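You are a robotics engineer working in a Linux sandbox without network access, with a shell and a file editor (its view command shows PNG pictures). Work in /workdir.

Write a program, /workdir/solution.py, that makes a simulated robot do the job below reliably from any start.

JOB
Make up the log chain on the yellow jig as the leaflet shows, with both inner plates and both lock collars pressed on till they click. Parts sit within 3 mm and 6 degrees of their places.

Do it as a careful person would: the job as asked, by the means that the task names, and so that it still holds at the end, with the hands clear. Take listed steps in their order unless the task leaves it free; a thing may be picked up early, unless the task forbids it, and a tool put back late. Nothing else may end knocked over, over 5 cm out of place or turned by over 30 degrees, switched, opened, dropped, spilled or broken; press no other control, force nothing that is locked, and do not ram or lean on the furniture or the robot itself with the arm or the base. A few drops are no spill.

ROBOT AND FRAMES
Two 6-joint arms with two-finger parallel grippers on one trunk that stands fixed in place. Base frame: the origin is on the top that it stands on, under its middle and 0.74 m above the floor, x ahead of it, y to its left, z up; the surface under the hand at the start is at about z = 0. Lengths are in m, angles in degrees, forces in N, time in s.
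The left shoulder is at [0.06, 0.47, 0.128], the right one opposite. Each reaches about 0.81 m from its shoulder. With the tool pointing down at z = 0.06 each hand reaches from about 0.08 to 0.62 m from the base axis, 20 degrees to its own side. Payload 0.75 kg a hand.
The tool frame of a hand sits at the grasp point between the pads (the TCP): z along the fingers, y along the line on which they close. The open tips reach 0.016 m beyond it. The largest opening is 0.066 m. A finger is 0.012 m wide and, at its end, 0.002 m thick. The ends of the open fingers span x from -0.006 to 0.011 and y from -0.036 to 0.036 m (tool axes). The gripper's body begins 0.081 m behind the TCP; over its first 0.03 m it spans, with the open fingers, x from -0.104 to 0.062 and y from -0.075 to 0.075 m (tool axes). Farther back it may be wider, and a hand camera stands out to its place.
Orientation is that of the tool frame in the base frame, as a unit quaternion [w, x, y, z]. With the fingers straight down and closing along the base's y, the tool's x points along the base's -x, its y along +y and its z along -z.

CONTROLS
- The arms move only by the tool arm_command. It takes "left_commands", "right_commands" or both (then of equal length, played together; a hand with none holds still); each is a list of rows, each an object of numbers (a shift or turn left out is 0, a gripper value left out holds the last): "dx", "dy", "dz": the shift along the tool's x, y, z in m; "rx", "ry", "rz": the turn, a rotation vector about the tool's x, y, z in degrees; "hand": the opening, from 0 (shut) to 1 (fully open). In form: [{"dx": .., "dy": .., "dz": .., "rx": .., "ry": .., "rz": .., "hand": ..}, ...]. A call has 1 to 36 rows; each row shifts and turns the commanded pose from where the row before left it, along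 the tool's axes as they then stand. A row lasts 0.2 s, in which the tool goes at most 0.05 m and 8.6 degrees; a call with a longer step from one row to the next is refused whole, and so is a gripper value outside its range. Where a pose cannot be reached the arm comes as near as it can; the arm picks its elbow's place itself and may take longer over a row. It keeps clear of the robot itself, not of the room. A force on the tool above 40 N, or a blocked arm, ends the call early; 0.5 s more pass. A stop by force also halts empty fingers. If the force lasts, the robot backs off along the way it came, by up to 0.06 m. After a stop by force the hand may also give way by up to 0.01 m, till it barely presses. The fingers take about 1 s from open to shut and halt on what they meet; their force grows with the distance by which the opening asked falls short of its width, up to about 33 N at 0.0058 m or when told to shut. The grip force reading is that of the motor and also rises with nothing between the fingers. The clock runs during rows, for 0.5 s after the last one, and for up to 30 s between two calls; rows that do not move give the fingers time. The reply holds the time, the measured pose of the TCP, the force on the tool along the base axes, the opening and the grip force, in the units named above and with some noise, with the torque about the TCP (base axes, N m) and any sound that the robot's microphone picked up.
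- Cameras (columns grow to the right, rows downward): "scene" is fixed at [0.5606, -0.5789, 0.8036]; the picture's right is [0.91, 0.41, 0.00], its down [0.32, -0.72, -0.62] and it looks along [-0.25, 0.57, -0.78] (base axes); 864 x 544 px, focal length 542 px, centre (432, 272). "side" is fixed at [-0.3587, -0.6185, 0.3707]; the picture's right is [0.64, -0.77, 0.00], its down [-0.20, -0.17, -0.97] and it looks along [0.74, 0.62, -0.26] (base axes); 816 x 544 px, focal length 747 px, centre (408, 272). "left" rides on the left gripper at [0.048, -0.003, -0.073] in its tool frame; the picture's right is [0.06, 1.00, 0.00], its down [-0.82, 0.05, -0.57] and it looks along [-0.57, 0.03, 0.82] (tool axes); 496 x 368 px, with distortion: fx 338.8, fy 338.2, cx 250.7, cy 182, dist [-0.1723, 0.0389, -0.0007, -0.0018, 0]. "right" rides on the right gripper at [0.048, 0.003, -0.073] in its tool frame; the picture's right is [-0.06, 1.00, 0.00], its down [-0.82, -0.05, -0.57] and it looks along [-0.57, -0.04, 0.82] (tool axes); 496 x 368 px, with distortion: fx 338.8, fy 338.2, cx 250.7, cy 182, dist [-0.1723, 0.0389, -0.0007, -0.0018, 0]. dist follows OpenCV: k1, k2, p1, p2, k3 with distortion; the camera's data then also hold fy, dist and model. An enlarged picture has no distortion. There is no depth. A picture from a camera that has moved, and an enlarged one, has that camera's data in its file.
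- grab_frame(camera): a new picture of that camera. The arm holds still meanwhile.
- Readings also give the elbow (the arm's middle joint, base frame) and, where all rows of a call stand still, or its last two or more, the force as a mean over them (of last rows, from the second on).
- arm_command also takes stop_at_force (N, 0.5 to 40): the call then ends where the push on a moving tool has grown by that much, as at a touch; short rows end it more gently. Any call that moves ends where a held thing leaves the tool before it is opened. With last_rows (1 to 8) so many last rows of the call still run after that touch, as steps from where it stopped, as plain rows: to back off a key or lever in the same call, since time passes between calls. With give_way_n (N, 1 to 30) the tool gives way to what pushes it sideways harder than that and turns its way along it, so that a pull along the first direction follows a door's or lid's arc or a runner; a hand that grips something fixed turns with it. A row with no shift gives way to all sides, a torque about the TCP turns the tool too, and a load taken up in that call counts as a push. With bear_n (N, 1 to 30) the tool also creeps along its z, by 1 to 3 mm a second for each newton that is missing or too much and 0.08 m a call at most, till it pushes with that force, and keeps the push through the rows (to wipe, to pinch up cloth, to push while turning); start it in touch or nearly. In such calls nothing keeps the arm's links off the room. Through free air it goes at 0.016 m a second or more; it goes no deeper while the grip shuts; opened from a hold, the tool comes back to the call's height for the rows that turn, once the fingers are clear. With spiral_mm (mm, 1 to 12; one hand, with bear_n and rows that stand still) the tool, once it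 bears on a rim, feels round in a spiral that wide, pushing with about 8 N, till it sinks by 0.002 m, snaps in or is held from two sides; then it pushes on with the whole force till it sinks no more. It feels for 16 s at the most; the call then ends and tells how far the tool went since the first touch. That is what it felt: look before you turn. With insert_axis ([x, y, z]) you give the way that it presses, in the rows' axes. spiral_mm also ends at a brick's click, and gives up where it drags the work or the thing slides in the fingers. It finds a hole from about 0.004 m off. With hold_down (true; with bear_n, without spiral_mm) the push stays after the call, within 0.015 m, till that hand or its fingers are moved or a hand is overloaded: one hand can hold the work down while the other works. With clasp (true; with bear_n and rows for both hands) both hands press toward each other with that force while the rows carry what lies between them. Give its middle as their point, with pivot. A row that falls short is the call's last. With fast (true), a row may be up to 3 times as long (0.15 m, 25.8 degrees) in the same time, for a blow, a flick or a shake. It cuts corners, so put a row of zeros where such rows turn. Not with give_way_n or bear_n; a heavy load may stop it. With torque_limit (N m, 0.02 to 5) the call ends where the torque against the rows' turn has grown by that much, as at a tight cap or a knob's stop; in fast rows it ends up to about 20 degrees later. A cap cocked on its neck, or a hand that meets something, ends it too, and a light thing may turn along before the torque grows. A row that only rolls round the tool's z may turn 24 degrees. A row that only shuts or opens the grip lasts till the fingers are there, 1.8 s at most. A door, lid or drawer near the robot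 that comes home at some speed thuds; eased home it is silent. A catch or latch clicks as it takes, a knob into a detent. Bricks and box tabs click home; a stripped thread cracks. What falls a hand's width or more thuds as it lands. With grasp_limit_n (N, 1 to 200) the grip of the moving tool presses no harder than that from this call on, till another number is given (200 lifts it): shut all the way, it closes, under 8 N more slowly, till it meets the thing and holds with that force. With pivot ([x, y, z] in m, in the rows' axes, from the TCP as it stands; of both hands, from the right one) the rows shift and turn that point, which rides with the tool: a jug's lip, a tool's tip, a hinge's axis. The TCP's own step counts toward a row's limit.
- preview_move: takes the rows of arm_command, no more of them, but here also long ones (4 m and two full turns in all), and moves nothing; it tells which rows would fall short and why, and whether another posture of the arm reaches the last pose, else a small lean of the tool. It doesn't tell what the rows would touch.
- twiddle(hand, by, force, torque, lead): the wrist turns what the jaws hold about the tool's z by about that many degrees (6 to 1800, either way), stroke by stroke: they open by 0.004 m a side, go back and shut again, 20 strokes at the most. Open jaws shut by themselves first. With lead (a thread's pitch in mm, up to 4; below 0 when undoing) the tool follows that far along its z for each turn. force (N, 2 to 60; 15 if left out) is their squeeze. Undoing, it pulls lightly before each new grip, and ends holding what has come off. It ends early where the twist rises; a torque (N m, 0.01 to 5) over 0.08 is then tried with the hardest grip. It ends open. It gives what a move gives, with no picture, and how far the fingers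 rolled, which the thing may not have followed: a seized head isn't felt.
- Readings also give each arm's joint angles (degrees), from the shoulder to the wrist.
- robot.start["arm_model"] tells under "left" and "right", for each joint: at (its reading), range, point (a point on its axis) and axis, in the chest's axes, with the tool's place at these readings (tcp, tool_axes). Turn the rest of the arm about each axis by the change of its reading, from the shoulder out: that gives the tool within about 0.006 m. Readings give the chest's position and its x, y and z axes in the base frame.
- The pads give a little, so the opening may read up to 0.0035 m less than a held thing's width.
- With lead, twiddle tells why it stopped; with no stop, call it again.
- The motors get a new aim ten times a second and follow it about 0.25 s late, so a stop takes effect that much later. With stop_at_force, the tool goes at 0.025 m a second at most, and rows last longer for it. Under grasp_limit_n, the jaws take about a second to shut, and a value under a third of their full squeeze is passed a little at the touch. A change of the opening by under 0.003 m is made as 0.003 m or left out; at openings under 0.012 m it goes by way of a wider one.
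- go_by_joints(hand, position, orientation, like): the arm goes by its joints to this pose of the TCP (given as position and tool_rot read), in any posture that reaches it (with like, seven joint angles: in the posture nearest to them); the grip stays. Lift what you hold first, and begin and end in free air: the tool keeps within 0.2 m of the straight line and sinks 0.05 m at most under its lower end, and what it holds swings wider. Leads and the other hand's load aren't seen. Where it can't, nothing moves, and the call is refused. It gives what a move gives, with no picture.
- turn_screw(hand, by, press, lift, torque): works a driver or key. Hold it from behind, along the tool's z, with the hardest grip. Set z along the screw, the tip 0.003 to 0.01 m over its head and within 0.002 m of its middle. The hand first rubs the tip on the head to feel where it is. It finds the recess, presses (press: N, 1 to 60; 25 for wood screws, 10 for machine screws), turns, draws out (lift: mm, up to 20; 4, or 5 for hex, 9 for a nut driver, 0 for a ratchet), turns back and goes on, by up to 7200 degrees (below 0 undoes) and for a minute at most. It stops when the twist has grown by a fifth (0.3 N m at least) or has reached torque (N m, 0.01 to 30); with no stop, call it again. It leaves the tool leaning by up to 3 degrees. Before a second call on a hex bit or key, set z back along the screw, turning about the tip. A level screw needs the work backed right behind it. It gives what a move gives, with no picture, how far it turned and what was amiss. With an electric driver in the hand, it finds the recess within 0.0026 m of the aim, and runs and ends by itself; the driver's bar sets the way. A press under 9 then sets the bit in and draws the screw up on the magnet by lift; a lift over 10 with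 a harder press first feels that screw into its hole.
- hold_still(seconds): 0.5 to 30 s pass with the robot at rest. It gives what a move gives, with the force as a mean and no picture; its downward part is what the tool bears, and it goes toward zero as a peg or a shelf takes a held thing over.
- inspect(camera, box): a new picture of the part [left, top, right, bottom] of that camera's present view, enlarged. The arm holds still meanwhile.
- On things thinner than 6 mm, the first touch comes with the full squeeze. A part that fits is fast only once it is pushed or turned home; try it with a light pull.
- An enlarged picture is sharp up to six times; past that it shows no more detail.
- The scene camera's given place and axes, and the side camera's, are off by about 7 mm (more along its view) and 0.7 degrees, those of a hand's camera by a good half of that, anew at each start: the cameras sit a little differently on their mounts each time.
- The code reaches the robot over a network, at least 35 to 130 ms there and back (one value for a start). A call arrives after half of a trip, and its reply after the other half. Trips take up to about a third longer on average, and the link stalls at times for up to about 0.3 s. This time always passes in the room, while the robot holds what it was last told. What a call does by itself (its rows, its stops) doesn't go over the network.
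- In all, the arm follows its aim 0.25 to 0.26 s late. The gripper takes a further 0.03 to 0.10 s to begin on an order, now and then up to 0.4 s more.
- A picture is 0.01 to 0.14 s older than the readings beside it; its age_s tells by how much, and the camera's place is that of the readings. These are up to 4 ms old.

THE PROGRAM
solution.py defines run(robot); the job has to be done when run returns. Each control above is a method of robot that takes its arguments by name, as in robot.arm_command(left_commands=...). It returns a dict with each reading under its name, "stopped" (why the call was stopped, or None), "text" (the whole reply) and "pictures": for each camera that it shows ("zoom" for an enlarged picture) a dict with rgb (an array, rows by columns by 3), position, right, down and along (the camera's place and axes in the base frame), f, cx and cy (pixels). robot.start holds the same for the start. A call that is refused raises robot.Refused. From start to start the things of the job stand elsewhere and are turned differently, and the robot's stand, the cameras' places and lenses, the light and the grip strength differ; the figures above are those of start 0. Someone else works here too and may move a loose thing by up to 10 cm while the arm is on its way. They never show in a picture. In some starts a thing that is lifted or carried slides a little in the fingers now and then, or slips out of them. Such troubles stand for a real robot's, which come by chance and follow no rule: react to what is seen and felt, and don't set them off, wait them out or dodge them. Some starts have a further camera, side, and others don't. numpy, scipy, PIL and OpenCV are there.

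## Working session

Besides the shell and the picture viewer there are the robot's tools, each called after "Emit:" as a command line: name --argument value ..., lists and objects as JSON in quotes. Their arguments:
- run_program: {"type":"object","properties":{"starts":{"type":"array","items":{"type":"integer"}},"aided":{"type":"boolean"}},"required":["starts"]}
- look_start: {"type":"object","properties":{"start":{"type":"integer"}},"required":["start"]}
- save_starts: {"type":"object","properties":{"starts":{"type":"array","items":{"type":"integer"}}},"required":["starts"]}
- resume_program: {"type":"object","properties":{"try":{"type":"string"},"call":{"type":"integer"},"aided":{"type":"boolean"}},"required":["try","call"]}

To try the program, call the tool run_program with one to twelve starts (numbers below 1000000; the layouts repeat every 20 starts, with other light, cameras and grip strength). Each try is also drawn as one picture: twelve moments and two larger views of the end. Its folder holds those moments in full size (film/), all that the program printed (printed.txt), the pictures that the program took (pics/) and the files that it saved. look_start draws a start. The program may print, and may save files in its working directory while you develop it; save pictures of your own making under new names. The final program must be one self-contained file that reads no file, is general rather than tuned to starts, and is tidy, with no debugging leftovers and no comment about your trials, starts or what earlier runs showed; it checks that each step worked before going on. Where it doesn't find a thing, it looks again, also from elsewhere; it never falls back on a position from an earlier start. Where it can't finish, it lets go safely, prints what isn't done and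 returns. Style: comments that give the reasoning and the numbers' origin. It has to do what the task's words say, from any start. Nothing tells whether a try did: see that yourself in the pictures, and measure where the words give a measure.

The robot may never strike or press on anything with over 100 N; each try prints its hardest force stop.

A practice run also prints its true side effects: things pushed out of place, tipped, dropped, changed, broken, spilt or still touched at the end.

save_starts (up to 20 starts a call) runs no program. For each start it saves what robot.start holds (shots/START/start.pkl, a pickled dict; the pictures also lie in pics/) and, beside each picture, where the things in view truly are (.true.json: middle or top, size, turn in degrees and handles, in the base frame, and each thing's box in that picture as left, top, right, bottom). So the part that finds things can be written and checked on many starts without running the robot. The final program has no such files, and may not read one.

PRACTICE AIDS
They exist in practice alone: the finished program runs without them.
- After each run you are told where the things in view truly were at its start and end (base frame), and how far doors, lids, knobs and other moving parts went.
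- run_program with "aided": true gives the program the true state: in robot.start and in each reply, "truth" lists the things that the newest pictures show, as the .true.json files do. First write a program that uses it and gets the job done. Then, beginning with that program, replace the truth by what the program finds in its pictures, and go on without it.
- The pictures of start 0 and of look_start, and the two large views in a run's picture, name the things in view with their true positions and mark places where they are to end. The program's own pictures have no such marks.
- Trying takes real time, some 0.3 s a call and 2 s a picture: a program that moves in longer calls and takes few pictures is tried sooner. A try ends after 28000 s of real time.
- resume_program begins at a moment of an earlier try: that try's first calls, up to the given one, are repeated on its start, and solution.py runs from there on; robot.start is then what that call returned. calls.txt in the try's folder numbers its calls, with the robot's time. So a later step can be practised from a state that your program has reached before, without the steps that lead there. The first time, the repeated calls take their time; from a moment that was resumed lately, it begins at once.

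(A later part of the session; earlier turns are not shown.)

```bash
cd /workdir && sed -n 1290,1680p solution.py
```

```text
    def refit(self, view, scene):
        """Fit it closely and return how credible the result is. Distance is what one picture
        tells worst, so it is set on the table or a rail if it comes to lie near that height."""
        fit([view], scene, {self: sureness(3, 5)}, [self], (6, 4, 3))
        free, credit = self.pose, view.support(self, scene)[0]
        # What leans, or lies above the table, needs something to rest on, unless it is on its side.
        credit -= 0.15 * (lean_of(free) < 75 * DEG and not self.is_propped(scene))
        height = min(RESTS[:2], key=lambda z: abs(z - free[2, 3]))
        if lean_of(free) < 15 * DEG and abs(height - free[2, 3]) < 5:
            # The top is what the picture has shown best, so that stays on its line of sight.
            top = self.kind.top
            self.pose = levelled(free @ pose(top), height + top[2], view.eye) @ pose(-top)
            fit([view], scene, {self: level_sureness(2, 3)}, [self], (5, 3))
            # With fewer freedoms the fit catches fewer edges by chance.
            level = view.support(self, scene)[0] + 0.06 - 0.15 * bool(height and not self.is_propped(scene))
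            if level > credit:
                return level
        self.pose = free
        if lowest([self]) < 4:
            self.ground(view, scene)
        return credit

    def come_to_rest(self, view, scene):
        """Fit it closely. A flat part's tilt and height have false optima, so unless the first
        fit is good (true ones rate over 0.65) it is tried in all other stances too."""
        best, found, starts = self.refit(view, scene), self.pose, []
        if best > 0.7:
            return
        sight = (view.eye - self.middle) / (view.eye - self.middle)[2]
        for z in (-10, -5, 5, 10):
            self.pose = pose(sight * z) @ found
            if lowest([self]) > -2:
                starts.append((1, self.pose))
        for stance in self.kind.stances(True, [heading(found[:3, 0]) / DEG]):
            middle = carry(stance, self.kind.centre)
            self.pose = pose(view.eye + sight * (middle[2] - view.eye[2]) - middle) @ stance
            if lowest([self]) < 1 or self.is_propped(scene):
                fit([view], scene, {self: sureness(3, 5)}, [self], (24, 10))
                starts.append((view.support(self, scene)[0], self.pose))
        for _, self.pose in sorted(starts, key=lambda start: -start[0])[:9]:
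            if (credit := self.refit(view, scene)) > best + 0.04:
                best, found = credit, self.pose
        self.pose = found

    def find_over(self, view, scene, snags):
        """Fit it in its place, a little over it or in one of the poses in which it may
        have caught. Returns its rating."""
        place = self.pose
        best, found = 0.3, place
        caught = [(height, sureness([1, 1, 2], [3, 3, 2])) for height in (0, 5, 10, 18, 26)]
        for height, prior in [(0, level_sureness(1, 2)), *caught]:
            self.pose = lifted(place, height)
            fit([view], scene, {self: prior}, [self], (12, 6, 4))
            if (rating := self.rating(view, scene)) > best + 0.05:
                best, found = rating, self.pose
        # Farther off it needs clearly the better rating, as some of so many poses fit by chance.
        needed = max(best + 0.12, 0.45)
        for snag in [None, *snags]:
            if best >= 0.6:
                break
            if snag is None:
                self.pose = found
                self.come_to_rest(view, scene)
            else:
                self.pose = snag
                fit([view], scene, {self: sureness(3, 5)}, [self], (24, 12, 6, 4))
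            if (rating := self.rating(view, scene)) > needed:
                best, found, needed = rating, self.pose, rating
        self.pose = found
        return best


def find_yellow_bar(view, yaws):
    """Where a level bar of the jig's size covers the most yellow, or None."""
    corner, step = np.array([0, -450.0]), 3
    image, seen = view.from_above(corner, (200, 300), JIG_TOP, step)
    if not seen.any():
        return None
    yellow = np.log((image[..., :2].mean(axis=2) + 8) / (image[..., 2] + 8))
    # By this measure the jig is 0.3 to 0.5 yellower than the wood.
    yellow = (np.clip((yellow - np.median(yellow[seen]) - 0.17) / 0.1, -1, 1) * seen).astype(np.float32)
    best, found = 0.25, None
    for yaw in yaws:
        outline = carry(pose(rotation=Z * yaw), JIG.corners[:4])[:, 1::-1] / step + 50
        bar = cv2.fillConvexPoly(np.zeros((101, 101), np.float32), (outline * 16).astype(np.int32), 1, 8, 4)
        cover = cv2.filter2D(yellow, -1, bar, borderType=cv2.BORDER_CONSTANT) / bar.sum()
        if cover.max() > best:
            best, cell = cover.max(), np.unravel_index(cover.argmax(), cover.shape)
            found = pose([*(corner + step * np.array(cell)), 0], Z * yaw)
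    return found


def find_jig(view, known=None):
    """The jig's pose as this view has it, and the fit's information; None if it isn't seen.
    Its y axis points away from the robot."""
    yaws = heading(known[:3, 0]) + np.arange(-9, 10, 3) * DEG if known is not None else np.arange(-180, 0, 3) * DEG
    rough = find_yellow_bar(view, yaws)
    best, found = 0.55, None
    # A camera that isn't calibrated yet may be 5 % nearer or farther than it reads.
    for scale in (0, 0.05, -0.05) if rough is not None else ():
        jig = Body(JIG, pose((rough[:3, 3] - view.eye) * scale) @ rough)
        information = fit([view], [jig], {jig: sureness(20, 5)}, reaches=(20, 12, 6, 3))
        support, visible = view.support(jig, [])
        if support > best and visible > 0.35:
            best, found = support, (jig.pose, information)
        if best > 0.72:
            break
    return found


def find_fingers(view):
    """The same for the fingers in their own hand's camera. That sits some 2.5 mm from where it is said
    to, and twice as far along its view. The starts cover four times as much, since a fit that has caught
    just one finger rates nearly as well as the true one."""
    fingers = view.blinds.pop()
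    assumed, best, found = fingers.pose, 0.5, None
    for shift in itertools.product((-8, -4, 0, 4, 8), (-8, -4, 0, 4, 8), range(-21, 22, 7)):
        fingers.pose = pose(view.pose[:3, :3] @ shift) @ assumed
        information = fit([view], [fingers], {fingers: sureness(4, 0.5)}, reaches=(12, 6, 3))
        support = view.support(fingers, [])[0]
        if support > best:
            best, found = support, (fingers.pose, information)
    fingers.pose = found[0] if found else assumed
    view.blinds.append(fingers)
    return found


def find_fixtures(kind, views, area, jig, scene):
    """The fixtures of a kind, as all the views together show them. The rails and the stand are
    screwed down square to the jig; a leaflet faces the robot, give or take 6 degrees."""
    yaws = range(84, 97, 2) if kind is LEAFLET else range(0, kind.period, 90)
    stances = [pose(rotation=Z * (heading(jig.pose[:3, 0]) + yaw * DEG)) for yaw in yaws]
    guesses = []
    for view in views:
        for at in Sweep(view, view.footprint(area, 120), kind.step, 1.6 * kind.shape.reach).candidates(kind, stances, 4, jig):
            if all(np.abs(at - guess.pose).max() > 4 for guess in guesses):
                guesses.append(Thing(kind, at))
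    for guess in guesses:
        near = [view for view in views if view.support(guess, [])[1] > 0.15]
        fit(near, [guess], {guess: level_sureness(6, 2)}, reaches=(12, 7, 4, 3))
        total, weight = 0, 0.15
        for view in near:
            # Far from the jig the views disagree by a mm or two, so each may shift it a little.
            own = Body(kind.shape, guess.pose)
            fit([view], [own], {own: level_sureness(1.5, 0.4)}, reaches=(4, 3))
            support, visible = view.support(own, scene)
            visible *= min(1, 350 / np.linalg.norm(guess.middle - view.eye)) ** 3
            total, weight = total + support * visible, weight + visible
        guess.score = total / weight * guess.tint_share(near, scene) ** 2
    found = []
    for guess in sorted(guesses, key=lambda guess: -guess.score):
        if guess.score > 0.33 and all(apart(guess.middle, other.middle) > 1.4 * kind.radius for other in found):
            found.append(guess)
    return found[:kind.count]


def find_parts(view, area, known, scene, close=False, fallen=None):
    """The parts that a view shows in an area, best first. Those known already need less
    proof; so does the kind that has fallen, which is also looked for in more stances."""
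    sweeps = {step: Sweep(view, area, step, 26 * step) for step in {kind.step for kind in PARTS}}
    guesses = {Thing(part.kind, part.pose): 0.1 for part in known}
    for kind in PARTS:
        count = kind.count + (8 if kind is fallen else 4)
        for at in sweeps[kind.step].candidates(kind, kind.stances(kind is fallen), count, scene[0]):
            guesses[Thing(kind, at)] = 0.06 * (kind is fallen)
    # The sweep goes by edges, and a shadow's may pass for the spur's: that plate is tried both ways round.
    guesses |= {Thing(SPUR_PLATE, guess.pose @ pose(rotation=Z * math.pi)): bonus
                for guess, bonus in guesses.items() if guess.kind is SPUR_PLATE}
    view.claims = Claims()
    for body in scene:
        # A part that lies on the chain has many edges in common with those below it.
        view.claim(body, scene + known, 1 if body.shape in (kind.shape for kind in FIXTURES) else 0.15)
    for guess in guesses:
        guess.align(view, scene)
        guess.score = guess.rating(view, scene)
    found = []
    for guess in sorted(guesses, key=lambda guess: -guess.score - guesses[guess]):
        if guess.score > 0.25:
            guess.score = guess.rating(view, scene + found)
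        if close and guess.score + guesses[guess] > 0.4:
            guess.come_to_rest(view, scene + found + [part for part in known if apart(part.middle, guess.middle) > 20])
            guess.score = guess.rating(view, scene + found)
        # True parts mostly rate 0.6 to 0.9, chance fits under 0.47.
        if guess.score + guesses[guess] > 0.5:
            found.append(guess)
            view.claim(guess, scene + found)
    return found


# ======== The table as a whole

class Bench:
    """The arms, and what their cameras and the fixed one have shown of the table."""

    PARKED = np.array([0, -5, 100, 0, 85, 0]) * DEG      # drawn in over the arm's own side
    # The calibration's views of the jig: the wrist's roll and the tool's lean. Together
    # they swing each joint far enough to tell its offset from the others'.
    TOUR = ((-60, (0, 0)), (-100, (-16, 0)), (-140, (0, 15)), (-60, (16, 0)), (-20, (0, -15)),
            (40, (-16, 0)), (90, (16, 0)), (140, (0, -15)), (120, (0, 15)))

    def __init__(self, robot):
        self.robot = robot
        self.arms = [Arm(robot, side) for side in ("left", "right")]
        self.jig, self.fixtures = None, []
        self.loose, self.chain = [], []          # parts that lie about, and parts in their places
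        self.searches, self.vain_eyes = 0, []    # how many there were; from where a close look has missed its part
        self.area = np.array([[10, -480], [600, 480]], float)    # of the table, as far as the arms reach
        self.scene = View(robot.start["pictures"]["scene"], camera_pose(robot.start["pictures"]["scene"]))
        # Until the table has been surveyed, anything may stand on it up to 120 mm, and more far out.
        self.unknown = [block(rectangle(-100, 900, -900, 900), 120),
                        Body(Shape().solid(np.vstack([raised(rectangle(x, 900, -900, 900), z)
                                                      for x, z in ((430, 0), (620, 270))])), pose())]

    def standing(self):
        """What stays where it is."""
        return [self.jig, *self.fixtures, *self.chain]

    def parts(self, kind):
        return [part for part in self.loose if part.kind is kind]

    def missing(self, kind):
        placed = self.chain + [arm.held for arm in self.arms if arm.held]
        return kind.count - sum(part.kind is kind for part in self.loose + placed)

    def room(self, but=()):
        """Everything on the table, with the robot's own pole and feet. A wall may stand right
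        beside either foot, and one stands behind the leaflets, beyond the fingers' reach."""
        feet = np.array([carry(arm.foot, arm.linkage.shoulder) for arm in self.arms])
        pole = feet.mean(axis=0) * (1, 1, 0) - X * self.arms[0].linkage.shoulder[0]
        fixed = [block(circle(*pole[:2], 55, 10), 700), block(rectangle(730, 900, -900, 900), 700)]
        for arm, (x, y, _) in zip(self.arms, feet):
            fixed += [block(circle(x, y, 75, 10), 150), block(circle(x, y, FOOT, 10), 12),
                      block(rectangle(-200, 900, y + arm.outward * FOOT, arm.outward * 900), 700)]
        return Room([body for body in fixed + self.unknown + self.standing() + self.loose if body and body not in but])

    # ---- getting about

    def handiest(self, point):
        return min(self.arms, key=lambda arm: strain(arm, point) + apart(arm.linkage.shoulder, point) / 1000)

    def park(self, arm):
        if not arm.parked:
            arm.travel(self.PARKED, self.room(), OPENING)
            arm.parked = True

    def go(self, arm, q, gap=None):
        """Only one arm is out at a time."""
        for other in self.arms:
            if other is not arm:
                self.park(other)
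        # Loose parts may have been moved, so the way leads over the tallest of them.
        arm.travel(q, self.room(), gap, max((part.shape.corners[:, 2].max() for part in self.loose), default=12) + 8)

    def visit(self, arm, point, distance, sight, cost):
        """Go to the cheapest free place from which the arm's camera sees a point; say whether there is one."""
        room = self.room()
        ranked = sorted(arm.stations(point, distance, sight), key=lambda station: cost(*station))
        stations = ((q, arm.bodies(q, OPENING)) for q, _ in ranked)
        for q in itertools.islice((q for q, bodies in stations if lowest(bodies) > 30 and room.clearance(bodies) > 15), 3):
            with contextlib.suppress(Blocked):
                self.go(arm, q, OPENING)
                return True
        return False

    def outlooks(self, arm):
        """Points that wide views are centred on to cover all that the arm reaches."""
        fan = [(450, angle) for angle in (-68, -45, -22, 2)] + [(270, angle) for angle in (0, -35, -70)]
        return [arm.linkage.shoulder * (1, 1, 0) + turn(Z * arm.outward * angle * DEG) @ X * radius for radius, angle in fan]

    def wide_view(self, arm, point, roll=0, distance=330):
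        if self.visit(arm, point, distance, 32, lambda q, lean: abs(q[5] / DEG - roll) + 2 * math.hypot(*lean)):
            return arm.look()

    def scene_view(self, points=None):
        """The fixed camera's picture, enlarged to take in these points; None if they are out of its view."""
        pixels = self.scene.project(points) if points is not None else np.array([(0, 0), self.scene.size])
        box = np.clip([pixels.min(axis=0), pixels.max(axis=0)], 0, self.scene.size)
        if (box[1] - box[0]).min() > 50:
            return photograph(self.robot, "scene", box, self.scene.pose, self.scene.table)

    def tiles(self):
        """The table in eight areas, each of which the fixed camera enlarges about twice."""
        xs, ys = np.linspace(*self.area[:, 0], 3), np.linspace(*self.area[:, 1], 5)
        return [np.array([[x0, y0], [x1, y1]]) for x0, x1 in zip(xs, xs[1:]) for y0, y1 in zip(ys, ys[1:])]

    def scan(self, tile, fallen=None):
        view = self.scene_view(np.vstack([raised(rectangle(*(tile + [[-30], [30]]).T.ravel()), z) for z in (0, 50)]))
        if view:
            self.examine(view, tile, fallen=fallen)

    # ---- the first look round

    def survey(self):
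        for arm in self.arms:
            arm.regain_aim()
            arm.glide([arm.q, np.r_[arm.q[0], self.PARKED[1:5], arm.q[5] / 2], self.PARKED], OPENING)
            arm.parked = True
        aligned, views = self.locate_jig(), []
        for arm in self.arms:
            self.calibrate(arm)
            for point in self.outlooks(arm):
                views += filter(None, [self.wide_view(arm, point)])
                aligned = aligned or self.align_scene(self.jig.pose)
            self.park(arm)
        for kind in FIXTURES:
            for fixture in find_fixtures(kind, views, self.area + [[0, -300], [0, 300]], self.jig, self.standing()):
                self.fixtures.append(fixture)
                for view in views:
                    view.claim(fixture, self.standing())
        # Another job's washers and collars lie from 480 mm to the right of the jig on.
        self.area[0, 1] = max(self.area[0, 1], self.jig.pose[1, 3] - 440)
        for tile in self.tiles():
            self.scan(tile)
        for view in views:
            self.examine(view, view.footprint(self.area))
        self.unknown = []

    def locate_jig(self):
        """The jig anchors all poses, as the fixed camera sees it or, if a parked arm
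        hides it, as a hand's does. Says whether it was the fixed camera."""
        whole = self.scene_view()
        self.scene.table = whole.table_colour(self.area)
        rough = find_yellow_bar(whole, np.arange(-180, 0, 3) * DEG)
        if rough is not None and self.align_scene(rough):
            return True
        for arm in self.arms:
            for point in self.outlooks(arm):
                if (view := self.wide_view(arm, point)) and (found := find_jig(view)):
                    self.jig = Body(JIG, levelled(found[0], 0))
                    return False
        raise Setback("the jig is not to be seen")

    def align_scene(self, rough):
        """Fit the fixed camera to the jig and say whether it sees that near this pose."""
        view = self.scene_view(carry(rough, JIG.corners[:8] * (1.3, 3, 1)))
        if not (found := view and find_jig(view)):
            return False
        seen = Body(JIG, levelled(found[0], 0, view.eye))
        fit([view], [seen], {view: sureness([7, 7, 12], 0.7), seen: level_sureness(50, 10)}, reaches=(10, 5, 3))
        self.jig = self.jig or seen
        self.scene.pose = self.jig.pose @ inverse(seen.pose) @ view.pose
        return True

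    def calibrate(self, arm):
        """Learn the arm's errors from views of its fingers and of the jig."""
        point = self.jig.pose[:3, 3] + (0, 20 * arm.outward, JIG_TOP)
        for roll, wanted in self.TOUR * 2:
            jigs = sum(jig is not None for _, jig, *_ in arm.sightings)
            if jigs == len(self.TOUR):
                break
            if not self.visit(arm, point, 260, 19,
                              lambda q, lean: abs(q[5] / DEG - roll * arm.outward) + 2 * math.dist(lean, wanted)):
                continue
            view = arm.look(self.jig.placed(JIG.corners[:8] * (1.1, 1.5, 1)) if jigs > 1 else None)
            if arm.table is None:
                arm.table = view.table_colour(self.area)
            if found := find_fingers(view):
                arm.learn(view, *found)
            view.pose, view.blinds[0].pose = arm.tool() @ arm.mount, arm.tool()
            if found := find_jig(view, self.jig.pose):
                arm.learn(view, *found, self.jig)
        if jigs < 4:
            raise Setback(f"the {arm.side} hand's camera doesn't make out the jig")

    # ---- keeping track of the loose parts

    def examine(self, view, area, target=None, fallen=None):
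        """Bring the list of loose parts up to date with a view. A close one, of a target, overrules all before it."""
        scene, close = self.standing(), target is not None
        visible = {part: view.support(part, scene + self.loose)[1] for part in self.loose}
        known = [part for part in self.loose if visible[part] > 0.3]
        found = find_parts(view, area, known, scene, close, fallen)
        if close and not any(new.kind is target.kind and apart(new.middle, target.middle) < 20 for new in found):
            found = find_parts(view, area, known, scene, close, target.kind)
        # The arms' feet are as dark as the plates, and as straight-edged.
        for new in (new for new in found if all(apart(new.middle, arm.linkage.shoulder) > FOOT + 15 for arm in self.arms)):
            twins = [part for part in visible if part.kind is new.kind and apart(part.middle, new.middle) < 20]
            part = min(twins, key=lambda part: apart(part.middle, new.middle), default=new)
            if part is new:
                self.loose.append(new)
            elif close or new.score > part.score:
                part.pose, part.score = new.pose, new.score + close
            part.evidence += new.score - 0.4 + close
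            visible.pop(part, None)
        # Absence tells only in a hand's camera (in the fixed one an arm may be in the way), and not edge on.
        for part in visible if view.blinds else ():
            if visible[part] > 0.7 and abs(unit(view.eye - part.middle) @ part.facing) > 0.5:
                part.evidence = min(part.evidence - 0.2, -1 if close else math.inf)
        self.loose = sorted((part for part in self.loose if part.evidence > 0), key=lambda part: -part.evidence)
        for kind in PARTS:
            while self.missing(kind) < 0:
```

```bash
cd /workdir && sed -n 1680,2050p solution.py
```

```text
            while self.missing(kind) < 0:
                self.loose.remove(self.parts(kind)[-1])

    def close_view(self, arm, point, reach, q, facing=Z, distance=190):
        """A picture of the square round a point, taken from near the joint angles q."""
        def cost(other, lean):
            eye = (arm.tool(other) @ arm.mount)[:3, 3]
            # Seen square on, a part shows no flanks, which tell its height and tilt; edge on, it hardly shows at all.
            slant = math.acos(abs(unit(eye - point) @ facing)) / DEG
            return (np.abs(other - q).sum() / DEG + math.hypot(*lean) + 80 * (slant < 12) + 5 * max(0, slant - 45)
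                    + 100 * sum(math.dist(eye, vain) < 60 for vain in self.vain_eyes))

        if not self.visit(arm, point, distance, 28, cost):
            raise Setback("there is no place to look from")
        return arm.look(box_round(point, reach))

    def look_closely(self, part, arm=None, q=None):
        """See a part and its neighbours, if possible from near where the joint angles q would grip it."""
        arm = arm or self.handiest(part.middle)
        view = self.close_view(arm, part.middle, part.kind.radius + 40, arm.q if q is None else q, part.facing)
        for fixture in self.fixtures:
            if fixture.distance([part.middle], 80) < 80:
                fit([view], self.standing(), {fixture: level_sureness(1.5, 0.3)}, [fixture], (10, 5))
        part.score = min(part.score, 0.99)
        self.examine(view, box_round(part.middle, part.kind.radius + 40)[[0, 3], :2], part)
        if part in self.loose and part.score < 1:
            self.loose.remove(part)
        if part not in self.loose:
            self.vain_eyes.append(view.eye)
            raise Setback("it isn't where it was")
        part.sight = unit(view.eye - part.middle)

    def search(self, kind, near):
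        """Look for a missing part: where it was last, then with the fixed camera, then square by square."""
        def glance(roll):
            if view := self.wide_view(self.handiest(near), near, roll, 260):
                self.examine(view, view.footprint(self.area), fallen=kind)

        def scan(tile):
            for arm in self.arms:
                self.park(arm)
            self.scan(tile, kind)

        def peer(point):
            arm = self.handiest(point)
            with contextlib.suppress(Setback):
                view = self.close_view(arm, point, 95, arm.q, facing, 260)
                self.examine(view, np.clip(box_round(point, 85)[[0, 3], :2], *self.area), fallen=kind)

        # What leans hides its face from some sides, so each search looks from other ones.
        bearing, self.searches = 100 * self.searches, self.searches + 1
        near, facing = near * (1, 1, 0), turn(Z * bearing * DEG) @ turn(Y * 70 * DEG) @ Z
        grid = raised(list(itertools.product(*(np.arange(low + 70, high, 150) for low, high in self.area.T))), 0)
        looks = [(glance, math.remainder(bearing + roll, 360)) for roll in (0, 120, -120)]
        looks += [(scan, tile) for tile in sorted(self.tiles(), key=lambda tile: apart(tile.mean(axis=0), near))]
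        looks += [(peer, point) for point in sorted(grid, key=lambda point: apart(point, near))]
        missing, refuted = self.missing(kind), []
        for action, how in looks:
            known = self.parts(kind)
            action(how)
            # Among so many stances some fit by chance, so each find has to bear a close look.
            while suspects := [part for part in self.parts(kind) if part not in known]:
                known.append(part := suspects[0])
                if all(apart(part.middle, other.middle) > 15 or abs(part.facing @ other.facing) < 0.85 for other in refuted):
                    with contextlib.suppress(Setback):
                        self.look_closely(part)
                        continue
                refuted.append(part)
                self.loose = [other for other in self.loose if other is not part]
            if self.missing(kind) < missing:
                return
        raise Lost(f"no {kind.name} is to be seen")


# ======== Planning: places, grips and spots to lay things down

class Slot:
    """A part's place in the chain. `seat` gives its pose from the parts below as they now lie.
    It comes straight down from the height `entry` and has to pass over a rim at each of
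    `rims`, being at most `play` off; `lead` is the hole that meets its rim first, if one does.
    At the height `floor` the fingertips land. Once there, a picture should show it no more than
    `aside` off and `aslant` tilted: about twice what pictures make of parts that are home."""

    def __init__(self, kind, seat, entry, rims, play, floor=0.0, lead=None, pressed=False, aside=2.5, aslant=6 * DEG):
        self.kind, self.seat, self.entry, self.rims = kind, seat, entry, rims
        self.play, self.floor, self.lead, self.pressed = play, floor, lead, pressed
        self.aside, self.aslant = aside, aslant
        self.unpressed, self.failed_presses = None, []     # the part while it waits for its click
        self.descents = 0                                  # how often a part has been lowered into it

    def snags(self):
        """Poses in which a part may stick on its way down: level, or hanging askew by one hole."""
        seat = self.seat()
        askew = [pose(hole, Z * swing * DEG) @ pose(rotation=-Y * np.sign(hole[0]) * 13 * DEG) @ pose(np.negative(hole))
                 for swing in (0, -9, 9, -18, 18) for hole in self.kind.holes if self.kind.period]
        for change, height in itertools.product([pose(), *askew], np.arange(self.entry - seat[2, 3], 0, -6)):
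            yield lifted(seat, height) @ change


def leaflet_steps(bench):
    """The slots of each step in turn, made once the step before is done."""
    def on(body, x, z):
        return lambda: levelled(body.pose @ pose(X * x), z)

    def between_pin_and_peg(side):
        def seat():
            pin, peg = pin_link.placed(X * side * HALF_PITCH), bench.jig.placed(X * side * 3 * HALF_PITCH)
            return levelled(pose((pin + peg) / 2, Z * heading(side * (peg - pin))), PAD_TOP)
        return seat

    pins, bushes = JIG_TOP + PIN_TOP, PAD_TOP + BUSH_TOP
    # The first two steps are done over if the chain has had to be taken apart.
    for _ in range(3):
        yield [Slot(PIN_LINK, on(bench.jig, 0, JIG_TOP), PAD_TOP, [PAD_TOP], 1.3, RIB_TOP, aslant=1.2 * DEG)]
        pin_link = bench.chain[0]
        yield [Slot(BUSH_LINK, between_pin_and_peg(side), pins, [pins, PEG_TOP], 2.0, PAD_TOP, -side * HALF_PITCH * X)
               for side in (-1, 1)]
        if bench.chain:
            break
    else:
        raise Setback("the bush links don't go on")
    bush_links = bench.chain[1:3]
    yield [Slot(ROLLER, on(link, x, PAD_TOP + PLATE), pins, [bushes], 2.4) for link in bush_links for x in ENDS]
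    yield [Slot(INNER_PLATE, on(link, 0, bushes - PLATE), pins, [bushes], 1.1, pressed=True, aside=1.5) for link in bush_links]
    yield [Slot(SHIM, on(pin_link, x, bushes), pins, [pins], 2.5, bushes) for x in ENDS]
    # The spur lies along its plate's y, and the chain's y points away from the robot.
    yield [Slot(SPUR_PLATE, on(pin_link, 0, bushes + SHIM_TOP), pins, [pins], 1.9)]
    yield [Slot(COLLAR, on(pin_link, x, bushes + SHIM_TOP + PLATE), pins, [pins], 2.5, pressed=True) for x in ENDS]


# Plans are ranked by a cost; 1 is about as bad as the tool leaning 20 degrees.
Grip = namedtuple("Grip", "cost arm part hold tool gap")
Placing = namedtuple("Placing", "cost slot spin")
Spot = namedtuple("Spot", "cost tool")
Draw = namedtuple("Draw", "cost arm tool gap shift")
RELAY = 3.5                              # the cost of laying a part down to take it anew
STEEPEST = 33 * DEG                      # beyond this lean the gripper's body nears the table
RELEASE = 7                              # mm by which the fingers open to let go
CATCH = 1.0                              # mm above its seat at which a push fit holds a part till it clicks
PRESSING_GAP = 14                        # the fingertips stand on a collar's face, on either side of its pin


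def posture_cost(arm, tool, rise):
    """What speaks against the arm holding this pose and coming down to it from so much higher."""
    if -tool[2, 2] < math.cos(STEEPEST):
        return math.inf
    low = arm.joints(tool)
    high = None if low is None else arm.joints(lifted(tool, rise))
    if high is None or abs(high[5] - low[5]) > 1:
        return math.inf
    stretch = max(0, 46 * DEG - min(low[2], high[2])) / (14 * DEG)
    return (lean_of(tool) / (20 * DEG)) ** 2 + stretch ** 2 + 0.03 * low[5] ** 2 + 0.1 * abs(low[3])


def crowding_cost(room, tool, gap, floor, heights=(0,)):
    """The fingers come within about 1 mm of where they are sent; 6 mm of room is plenty."""
    clearance = min(room.clearance(hand_at(lifted(tool, height), gap), 6, floor) for height in heights)
    return (6 - clearance) ** 2 / 8 if clearance > 0.8 else math.inf


def tried_before(tool, failures):
    """How many of these poses lie within 8 mm and 20 degrees of one."""
    return sum(np.abs(six(inverse(failed) @ tool) / np.repeat((8, 20 * DEG), 3)).max() < 1 for failed in failures)


def grip_pose(part, hold, yaw, tilt, offset, depth):
    """The tool's pose for a hold: turned and tilted against the part, shifted along its
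    side, and with the fingertips so deep under its top, as far as the table lets them."""
    rotation = turn(Z * yaw * DEG) @ DOWN @ turn(Y * tilt * DEG)
    # Tilted fingertips reach the deepest with one corner, so that is brought nearer the
    # middle. Coming more from the side than from the top, they have to reach past it.
    aim = PINCH + X * (offset - np.clip(tilt / 12, -1, 1) * (3.5 if hold.height == SHIM_TOP else 2.5))
    aim -= Z * max(0, abs(tilt) - 30) / 6
    tool = pose(rotation=rotation) @ pose(-aim)
    tool = part.pose @ hold.pose @ lifted(tool, -depth - fingertip_height(tool, hold.width))
    return lifted(tool, max(0, -fingertip_height(tool, hold.width)))


def grip_choices(kind):
    """Ways to take a part, as arguments for grip_pose with the room left at each side, and their cost."""
    for hold in kind.holds:
        thin = hold.height < 6
        # Thin parts are held best with the tips below their underside; thick ones must be able to stand free.
        depths = {hold.height + 3: 0, hold.height: 0.3} if thin else {min(12, hold.height - 3): 0}
        for yaw, tilt, offset, depth, margin in itertools.product(
                range(0, 360, 15 if hold.is_round else 180), (0, -10, 10, -20, 20, -30, 30, -45, 45, -60, 60, -73, 73),
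                (0, -4, 4) if hold.is_round else (0,), depths, (5, 2.5)):
            cost = hold.cost + min(3, (tilt / (18 if thin else 30)) ** 2) + 0.3 * abs(offset) + depths[depth] + (margin < 5)
            # Where tilted fingertips meet a thin part with their raised side, they ride up over it.
            cost += 3 * (thin and tilt * offset > 0)
            # The hand's camera would see it edge on.
            cost += 3 * (thin and tilt < -50)
            # Held at over 60 degrees, a part can only just be set down on the right side of its tipping point.
            cost += 3 * (abs(tilt) > 60)
            # A part whose weight hangs beside the line between the fingertips swings round it.
            cost += abs(hold.top @ turn(Z * yaw * DEG)[:, 0]) / 11
            yield cost, hold, (yaw, tilt, offset, depth), margin


def best_placing(arm, in_hand, hold, slots, room):
    """The best slot, and turn in it, for a part that lies so in this hand; None if there is none."""
    options = []
    for slot in slots:
        seat = slot.seat()
        for spin in slot.kind.turns():
            tool = seat @ spin @ inverse(in_hand)
            cost = posture_cost(arm, tool, slot.entry + 5 + RUN_UP - seat[2, 3])
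            if slot.lead is not None:
                # A touch far from the fingertips tips the part in them, most easily round the line between them.
                lever = carry(inverse(tool) @ seat, slot.lead) - carry(in_hand, hold.top)
                cost += math.hypot(lever[0] / 14, lever[1] / 30)
            options.append((cost, slot, spin, tool))
    best = Placing(math.inf, None, None)
    for cost, slot, spin, tool in sorted(options, key=lambda option: option[0]):
        if cost >= best.cost:
            break
        tips = fingertip_height(tool, hold.width)
        drop = max(0, slot.floor - tips)
        cost += (drop / 4) ** 2 + crowding_cost(room, lifted(tool, drop), hold.width + RELEASE, tips + drop)
        if cost < best.cost:
            best = Placing(cost, slot, spin)
    return best if best.slot else None


def best_grip(bench, arms, parts, slots, relay=RELAY, limit=20, but=()):
    """The cheapest way for one of the arms to take one of the parts, counting what it
    then costs to bring it into one of the slots; None if there is none under the limit."""
    rooms = {part: bench.room([part, *but]) for part in parts}
    pairs = [(arm, part) for arm in arms for part in parts if apart(part.middle, arm.linkage.shoulder) < 720]
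    best, onward = Grip(limit, *[None] * 5), {}
    for choice_cost, hold, how, margin in sorted(grip_choices(parts[0].kind), key=lambda choice: choice[0]):
        if choice_cost >= best.cost:
            break
        for arm, part in pairs:
            tool, gap = grip_pose(part, hold, *how), hold.width + 2 * margin
            cost = choice_cost + posture_cost(arm, tool, 20 + RUN_UP)
            cost += 2 * tried_before(pose(-part.middle) @ tool, part.failed_grips)
            if cost >= best.cost:
                continue
            in_hand = inverse(tool) @ part.pose
            key = (arm, part, hold, *in_hand[:3, 0 if part.kind.period else 2:].round(1).ravel())
            if key not in onward:
                placing = best_placing(arm, in_hand, hold, slots, rooms[part])
                onward[key] = min(placing.cost if placing else math.inf, relay + part.relays)
            cost += onward[key]
            if cost < best.cost:
                cost += crowding_cost(rooms[part], tool, gap, fingertip_height(tool, hold.width), (0, 10))
            if cost < best.cost:
                best = Grip(cost, arm, part, hold, tool, gap)
    return best if best.arm else None


def best_press(bench, slot):
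    """The arm, and its tool's pose, that best set both fingertips on the part in a slot."""
    part, room = slot.unpressed, bench.room(bench.chain)
    top = Hold(Z * part.shape.corners[:, 2].max(), PRESSING_GAP, 0)
    seated, options = Body(part.shape, slot.seat()), []
    for arm, yaw, tilt in itertools.product(bench.arms, range(0, 360, 15), (0, -10, 10, -20, 20)):
        tool = grip_pose(seated, top, yaw, tilt, 0, -CATCH)
        cost = posture_cost(arm, tool, 30 + RUN_UP) + 2 * tried_before(tool, slot.failed_presses)
        if cost < math.inf:
            options.append((cost + crowding_cost(room, tool, PRESSING_GAP, 0), arm, tool))
    cost, arm, tool = min(options, key=lambda option: option[0], default=(math.inf, None, None))
    if cost == math.inf:
        raise Setback("no hand can get at it to press")
    return arm, tool


def strain(arm, point):
    """A rough cost of working at a point: an upright tool reaches 560 mm, and the waist has its limit."""
    way = point - arm.linkage.shoulder
    return (max(0, math.hypot(*way[:2]) - 520) / 40) ** 2 + max(0, -arm.outward * heading(way) - 70 * DEG) / (3 * DEG)


def drawing_ways(bench, room, part):
    """Shifts that draw a part on to the bare table without running it into anything: the cost of
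    taking it from there, the shift, and how far the part sinks on the way."""
    touching = min(room.clearance([part]), 0) - 1
    for angle, length in itertools.product(range(0, 360, 30), (25, 50, 75)):
        shift = turn(Z * angle * DEG) @ X * length
        end = pose(shift) @ part.pose
        laid = Thing(part.kind, lifted(end, -lowest([part])) if is_toppled(part) else levelled(end, 0))
        if room.clearance([laid]) > 3 and all(room.clearance([Body(part.shape, pose(shift * share) @ part.pose)]) > touching
                                              for share in np.arange(5, length, 10) / length):
            grip = best_grip(bench, bench.arms, [laid], [], limit=12, but=[part])
            cost = (grip.cost if grip else 12) + (20 - room.clearance([laid])) / 8 + length / 60
            yield cost, shift, part.middle[2] - laid.middle[2]


def is_toppled(part):
    return lean_of(part.pose) > 60 * DEG


def best_draw(bench, part):
    """How to set both fingertips on a part that can't be taken, and draw it to where it can."""
    room, cloud = bench.room([part]), part.placed(part.shape.cloud)
    top = cloud[cloud[:, 2] > cloud[:, 2].max() - 1].mean(axis=0) if is_toppled(part) else part.placed(part.kind.top)
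    touch = Hold(top, PRESSING_GAP if part.kind.period else 2 * part.kind.radius - 7, 0)
    tools = [grip_pose(Body(part.shape, pose()), touch, yaw, tilt, 0, 0)
             for yaw in range(0, 360, 15) for tilt in range(-30, 31, 10)]
    best = Draw(math.inf, *[None] * 4)
    for way_cost, shift, sinking in sorted(drawing_ways(bench, room, part), key=lambda way: way[0]):
        for arm, tool in itertools.product(bench.arms, tools):
            path = [pose((shift - Z * sinking) * share) @ tool for share in (0, 0.25, 0.5, 1)]
            cost = way_cost + max(posture_cost(arm, at, 20 + RUN_UP) for at in path[::3]) if way_cost < best.cost else math.inf
            if cost < best.cost:
                cost += max(crowding_cost(room, at, touch.width, fingertip_height(at, touch.width) + sinking) for at in path)
                best = min(best, Draw(cost, arm, tool, touch.width, shift), key=lambda draw: draw.cost)
    if not best.arm:
        raise Setback("no hand can get at it")
    return best


def laying_poses(arm, place):
    """Tool poses that lay the held part over a place, as level as the tool's lean allows, and their cost."""
    part = arm.held
    for yaw in range(0, 360, 20):
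        level = pose(rotation=Z * yaw * DEG) @ inverse(arm.in_hand)
        lean = math.acos(np.clip(-level[2, 2], -1, 1))
        for rest in {max(0, lean - most * DEG) for most in (15, 31)}:
            tool = pose(rotation=unit(np.cross(Z, level[:3, 2])) * rest) @ level
            bodies = [Body(part.shape, tool @ arm.in_hand), hand_at(tool, arm.gap)[0]]
            tool = pose(place - bodies[0].placed(part.kind.centre) * (1, 1, 0) - Z * lowest(bodies)) @ tool
            yield posture_cost(arm, tool, 40) + (rest / (20 * DEG)) ** 2, tool


def best_spot(bench, arm, slots, shun=()):
    """Where to lay the held part down so that it can be brought into one of the
    slots from there or, without slots, just out of the way of the parts to shun."""
    room, part, here = bench.room(), arm.held, arm.tool()[:3, 3]
    takers = {taker: min(strain(taker, slot.seat()[:3, 3]) for slot in slots) for taker in bench.arms} if slots else {arm: 0}
    places = [np.array([x, y, 0.0]) for x in np.arange(120, 520, 12) for y in np.arange(-300, 400, 20)]
    guesses = [strain(arm, place) + min(strain(taker, place) + takers[taker] for taker in takers) + apart(place, here) / 400
               for place in places]
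    best, tried = Spot(math.inf, None), 0
    for i in np.argsort(guesses):
        place = places[i]
        if tried >= 8 and best.tool is not None or tried > 60:
            break
        taken = np.linalg.norm(room.cloud[:, :2] - place[:2], axis=1).min() < 27
        if taken or any(apart(place, other.middle) < 120 for other in shun):
            continue
        for cost, tool in sorted(laying_poses(arm, place), key=lambda option: option[0]):
            laid = Thing(part.kind, levelled(tool @ arm.in_hand, 0))
            if cost < best.cost and room.clearance([laid], 11) >= 11:
                cost += crowding_cost(room, tool, arm.gap + RELEASE + 3, 0) + apart(place, here) / 400
                if cost < best.cost:
                    tried += 1
                    if slots:
                        grip = best_grip(bench, bench.arms, [laid], slots, relay=8, limit=min(12, best.cost - cost))
                        cost += grip.cost if grip else math.inf
                    best = min(best, Spot(cost, tool), key=lambda spot: spot.cost)
                    break
    if best.tool is None:
        raise Setback("there is no free spot on the table")
    return best.tool


# ======== The job

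PATIENCE = 20                            # setbacks in a row before the job is given up
OVER_PINS = JIG_TOP + PIN_TOP + 8


class Job:
    """Takes the parts one by one and fits them, looking before and after each move."""

    def __init__(self, bench):
        self.bench = bench
        self.last_seen = {}                  # by kind, where a part was that has gone missing
        self.fumbles = 0                     # grips in a row that have failed
```

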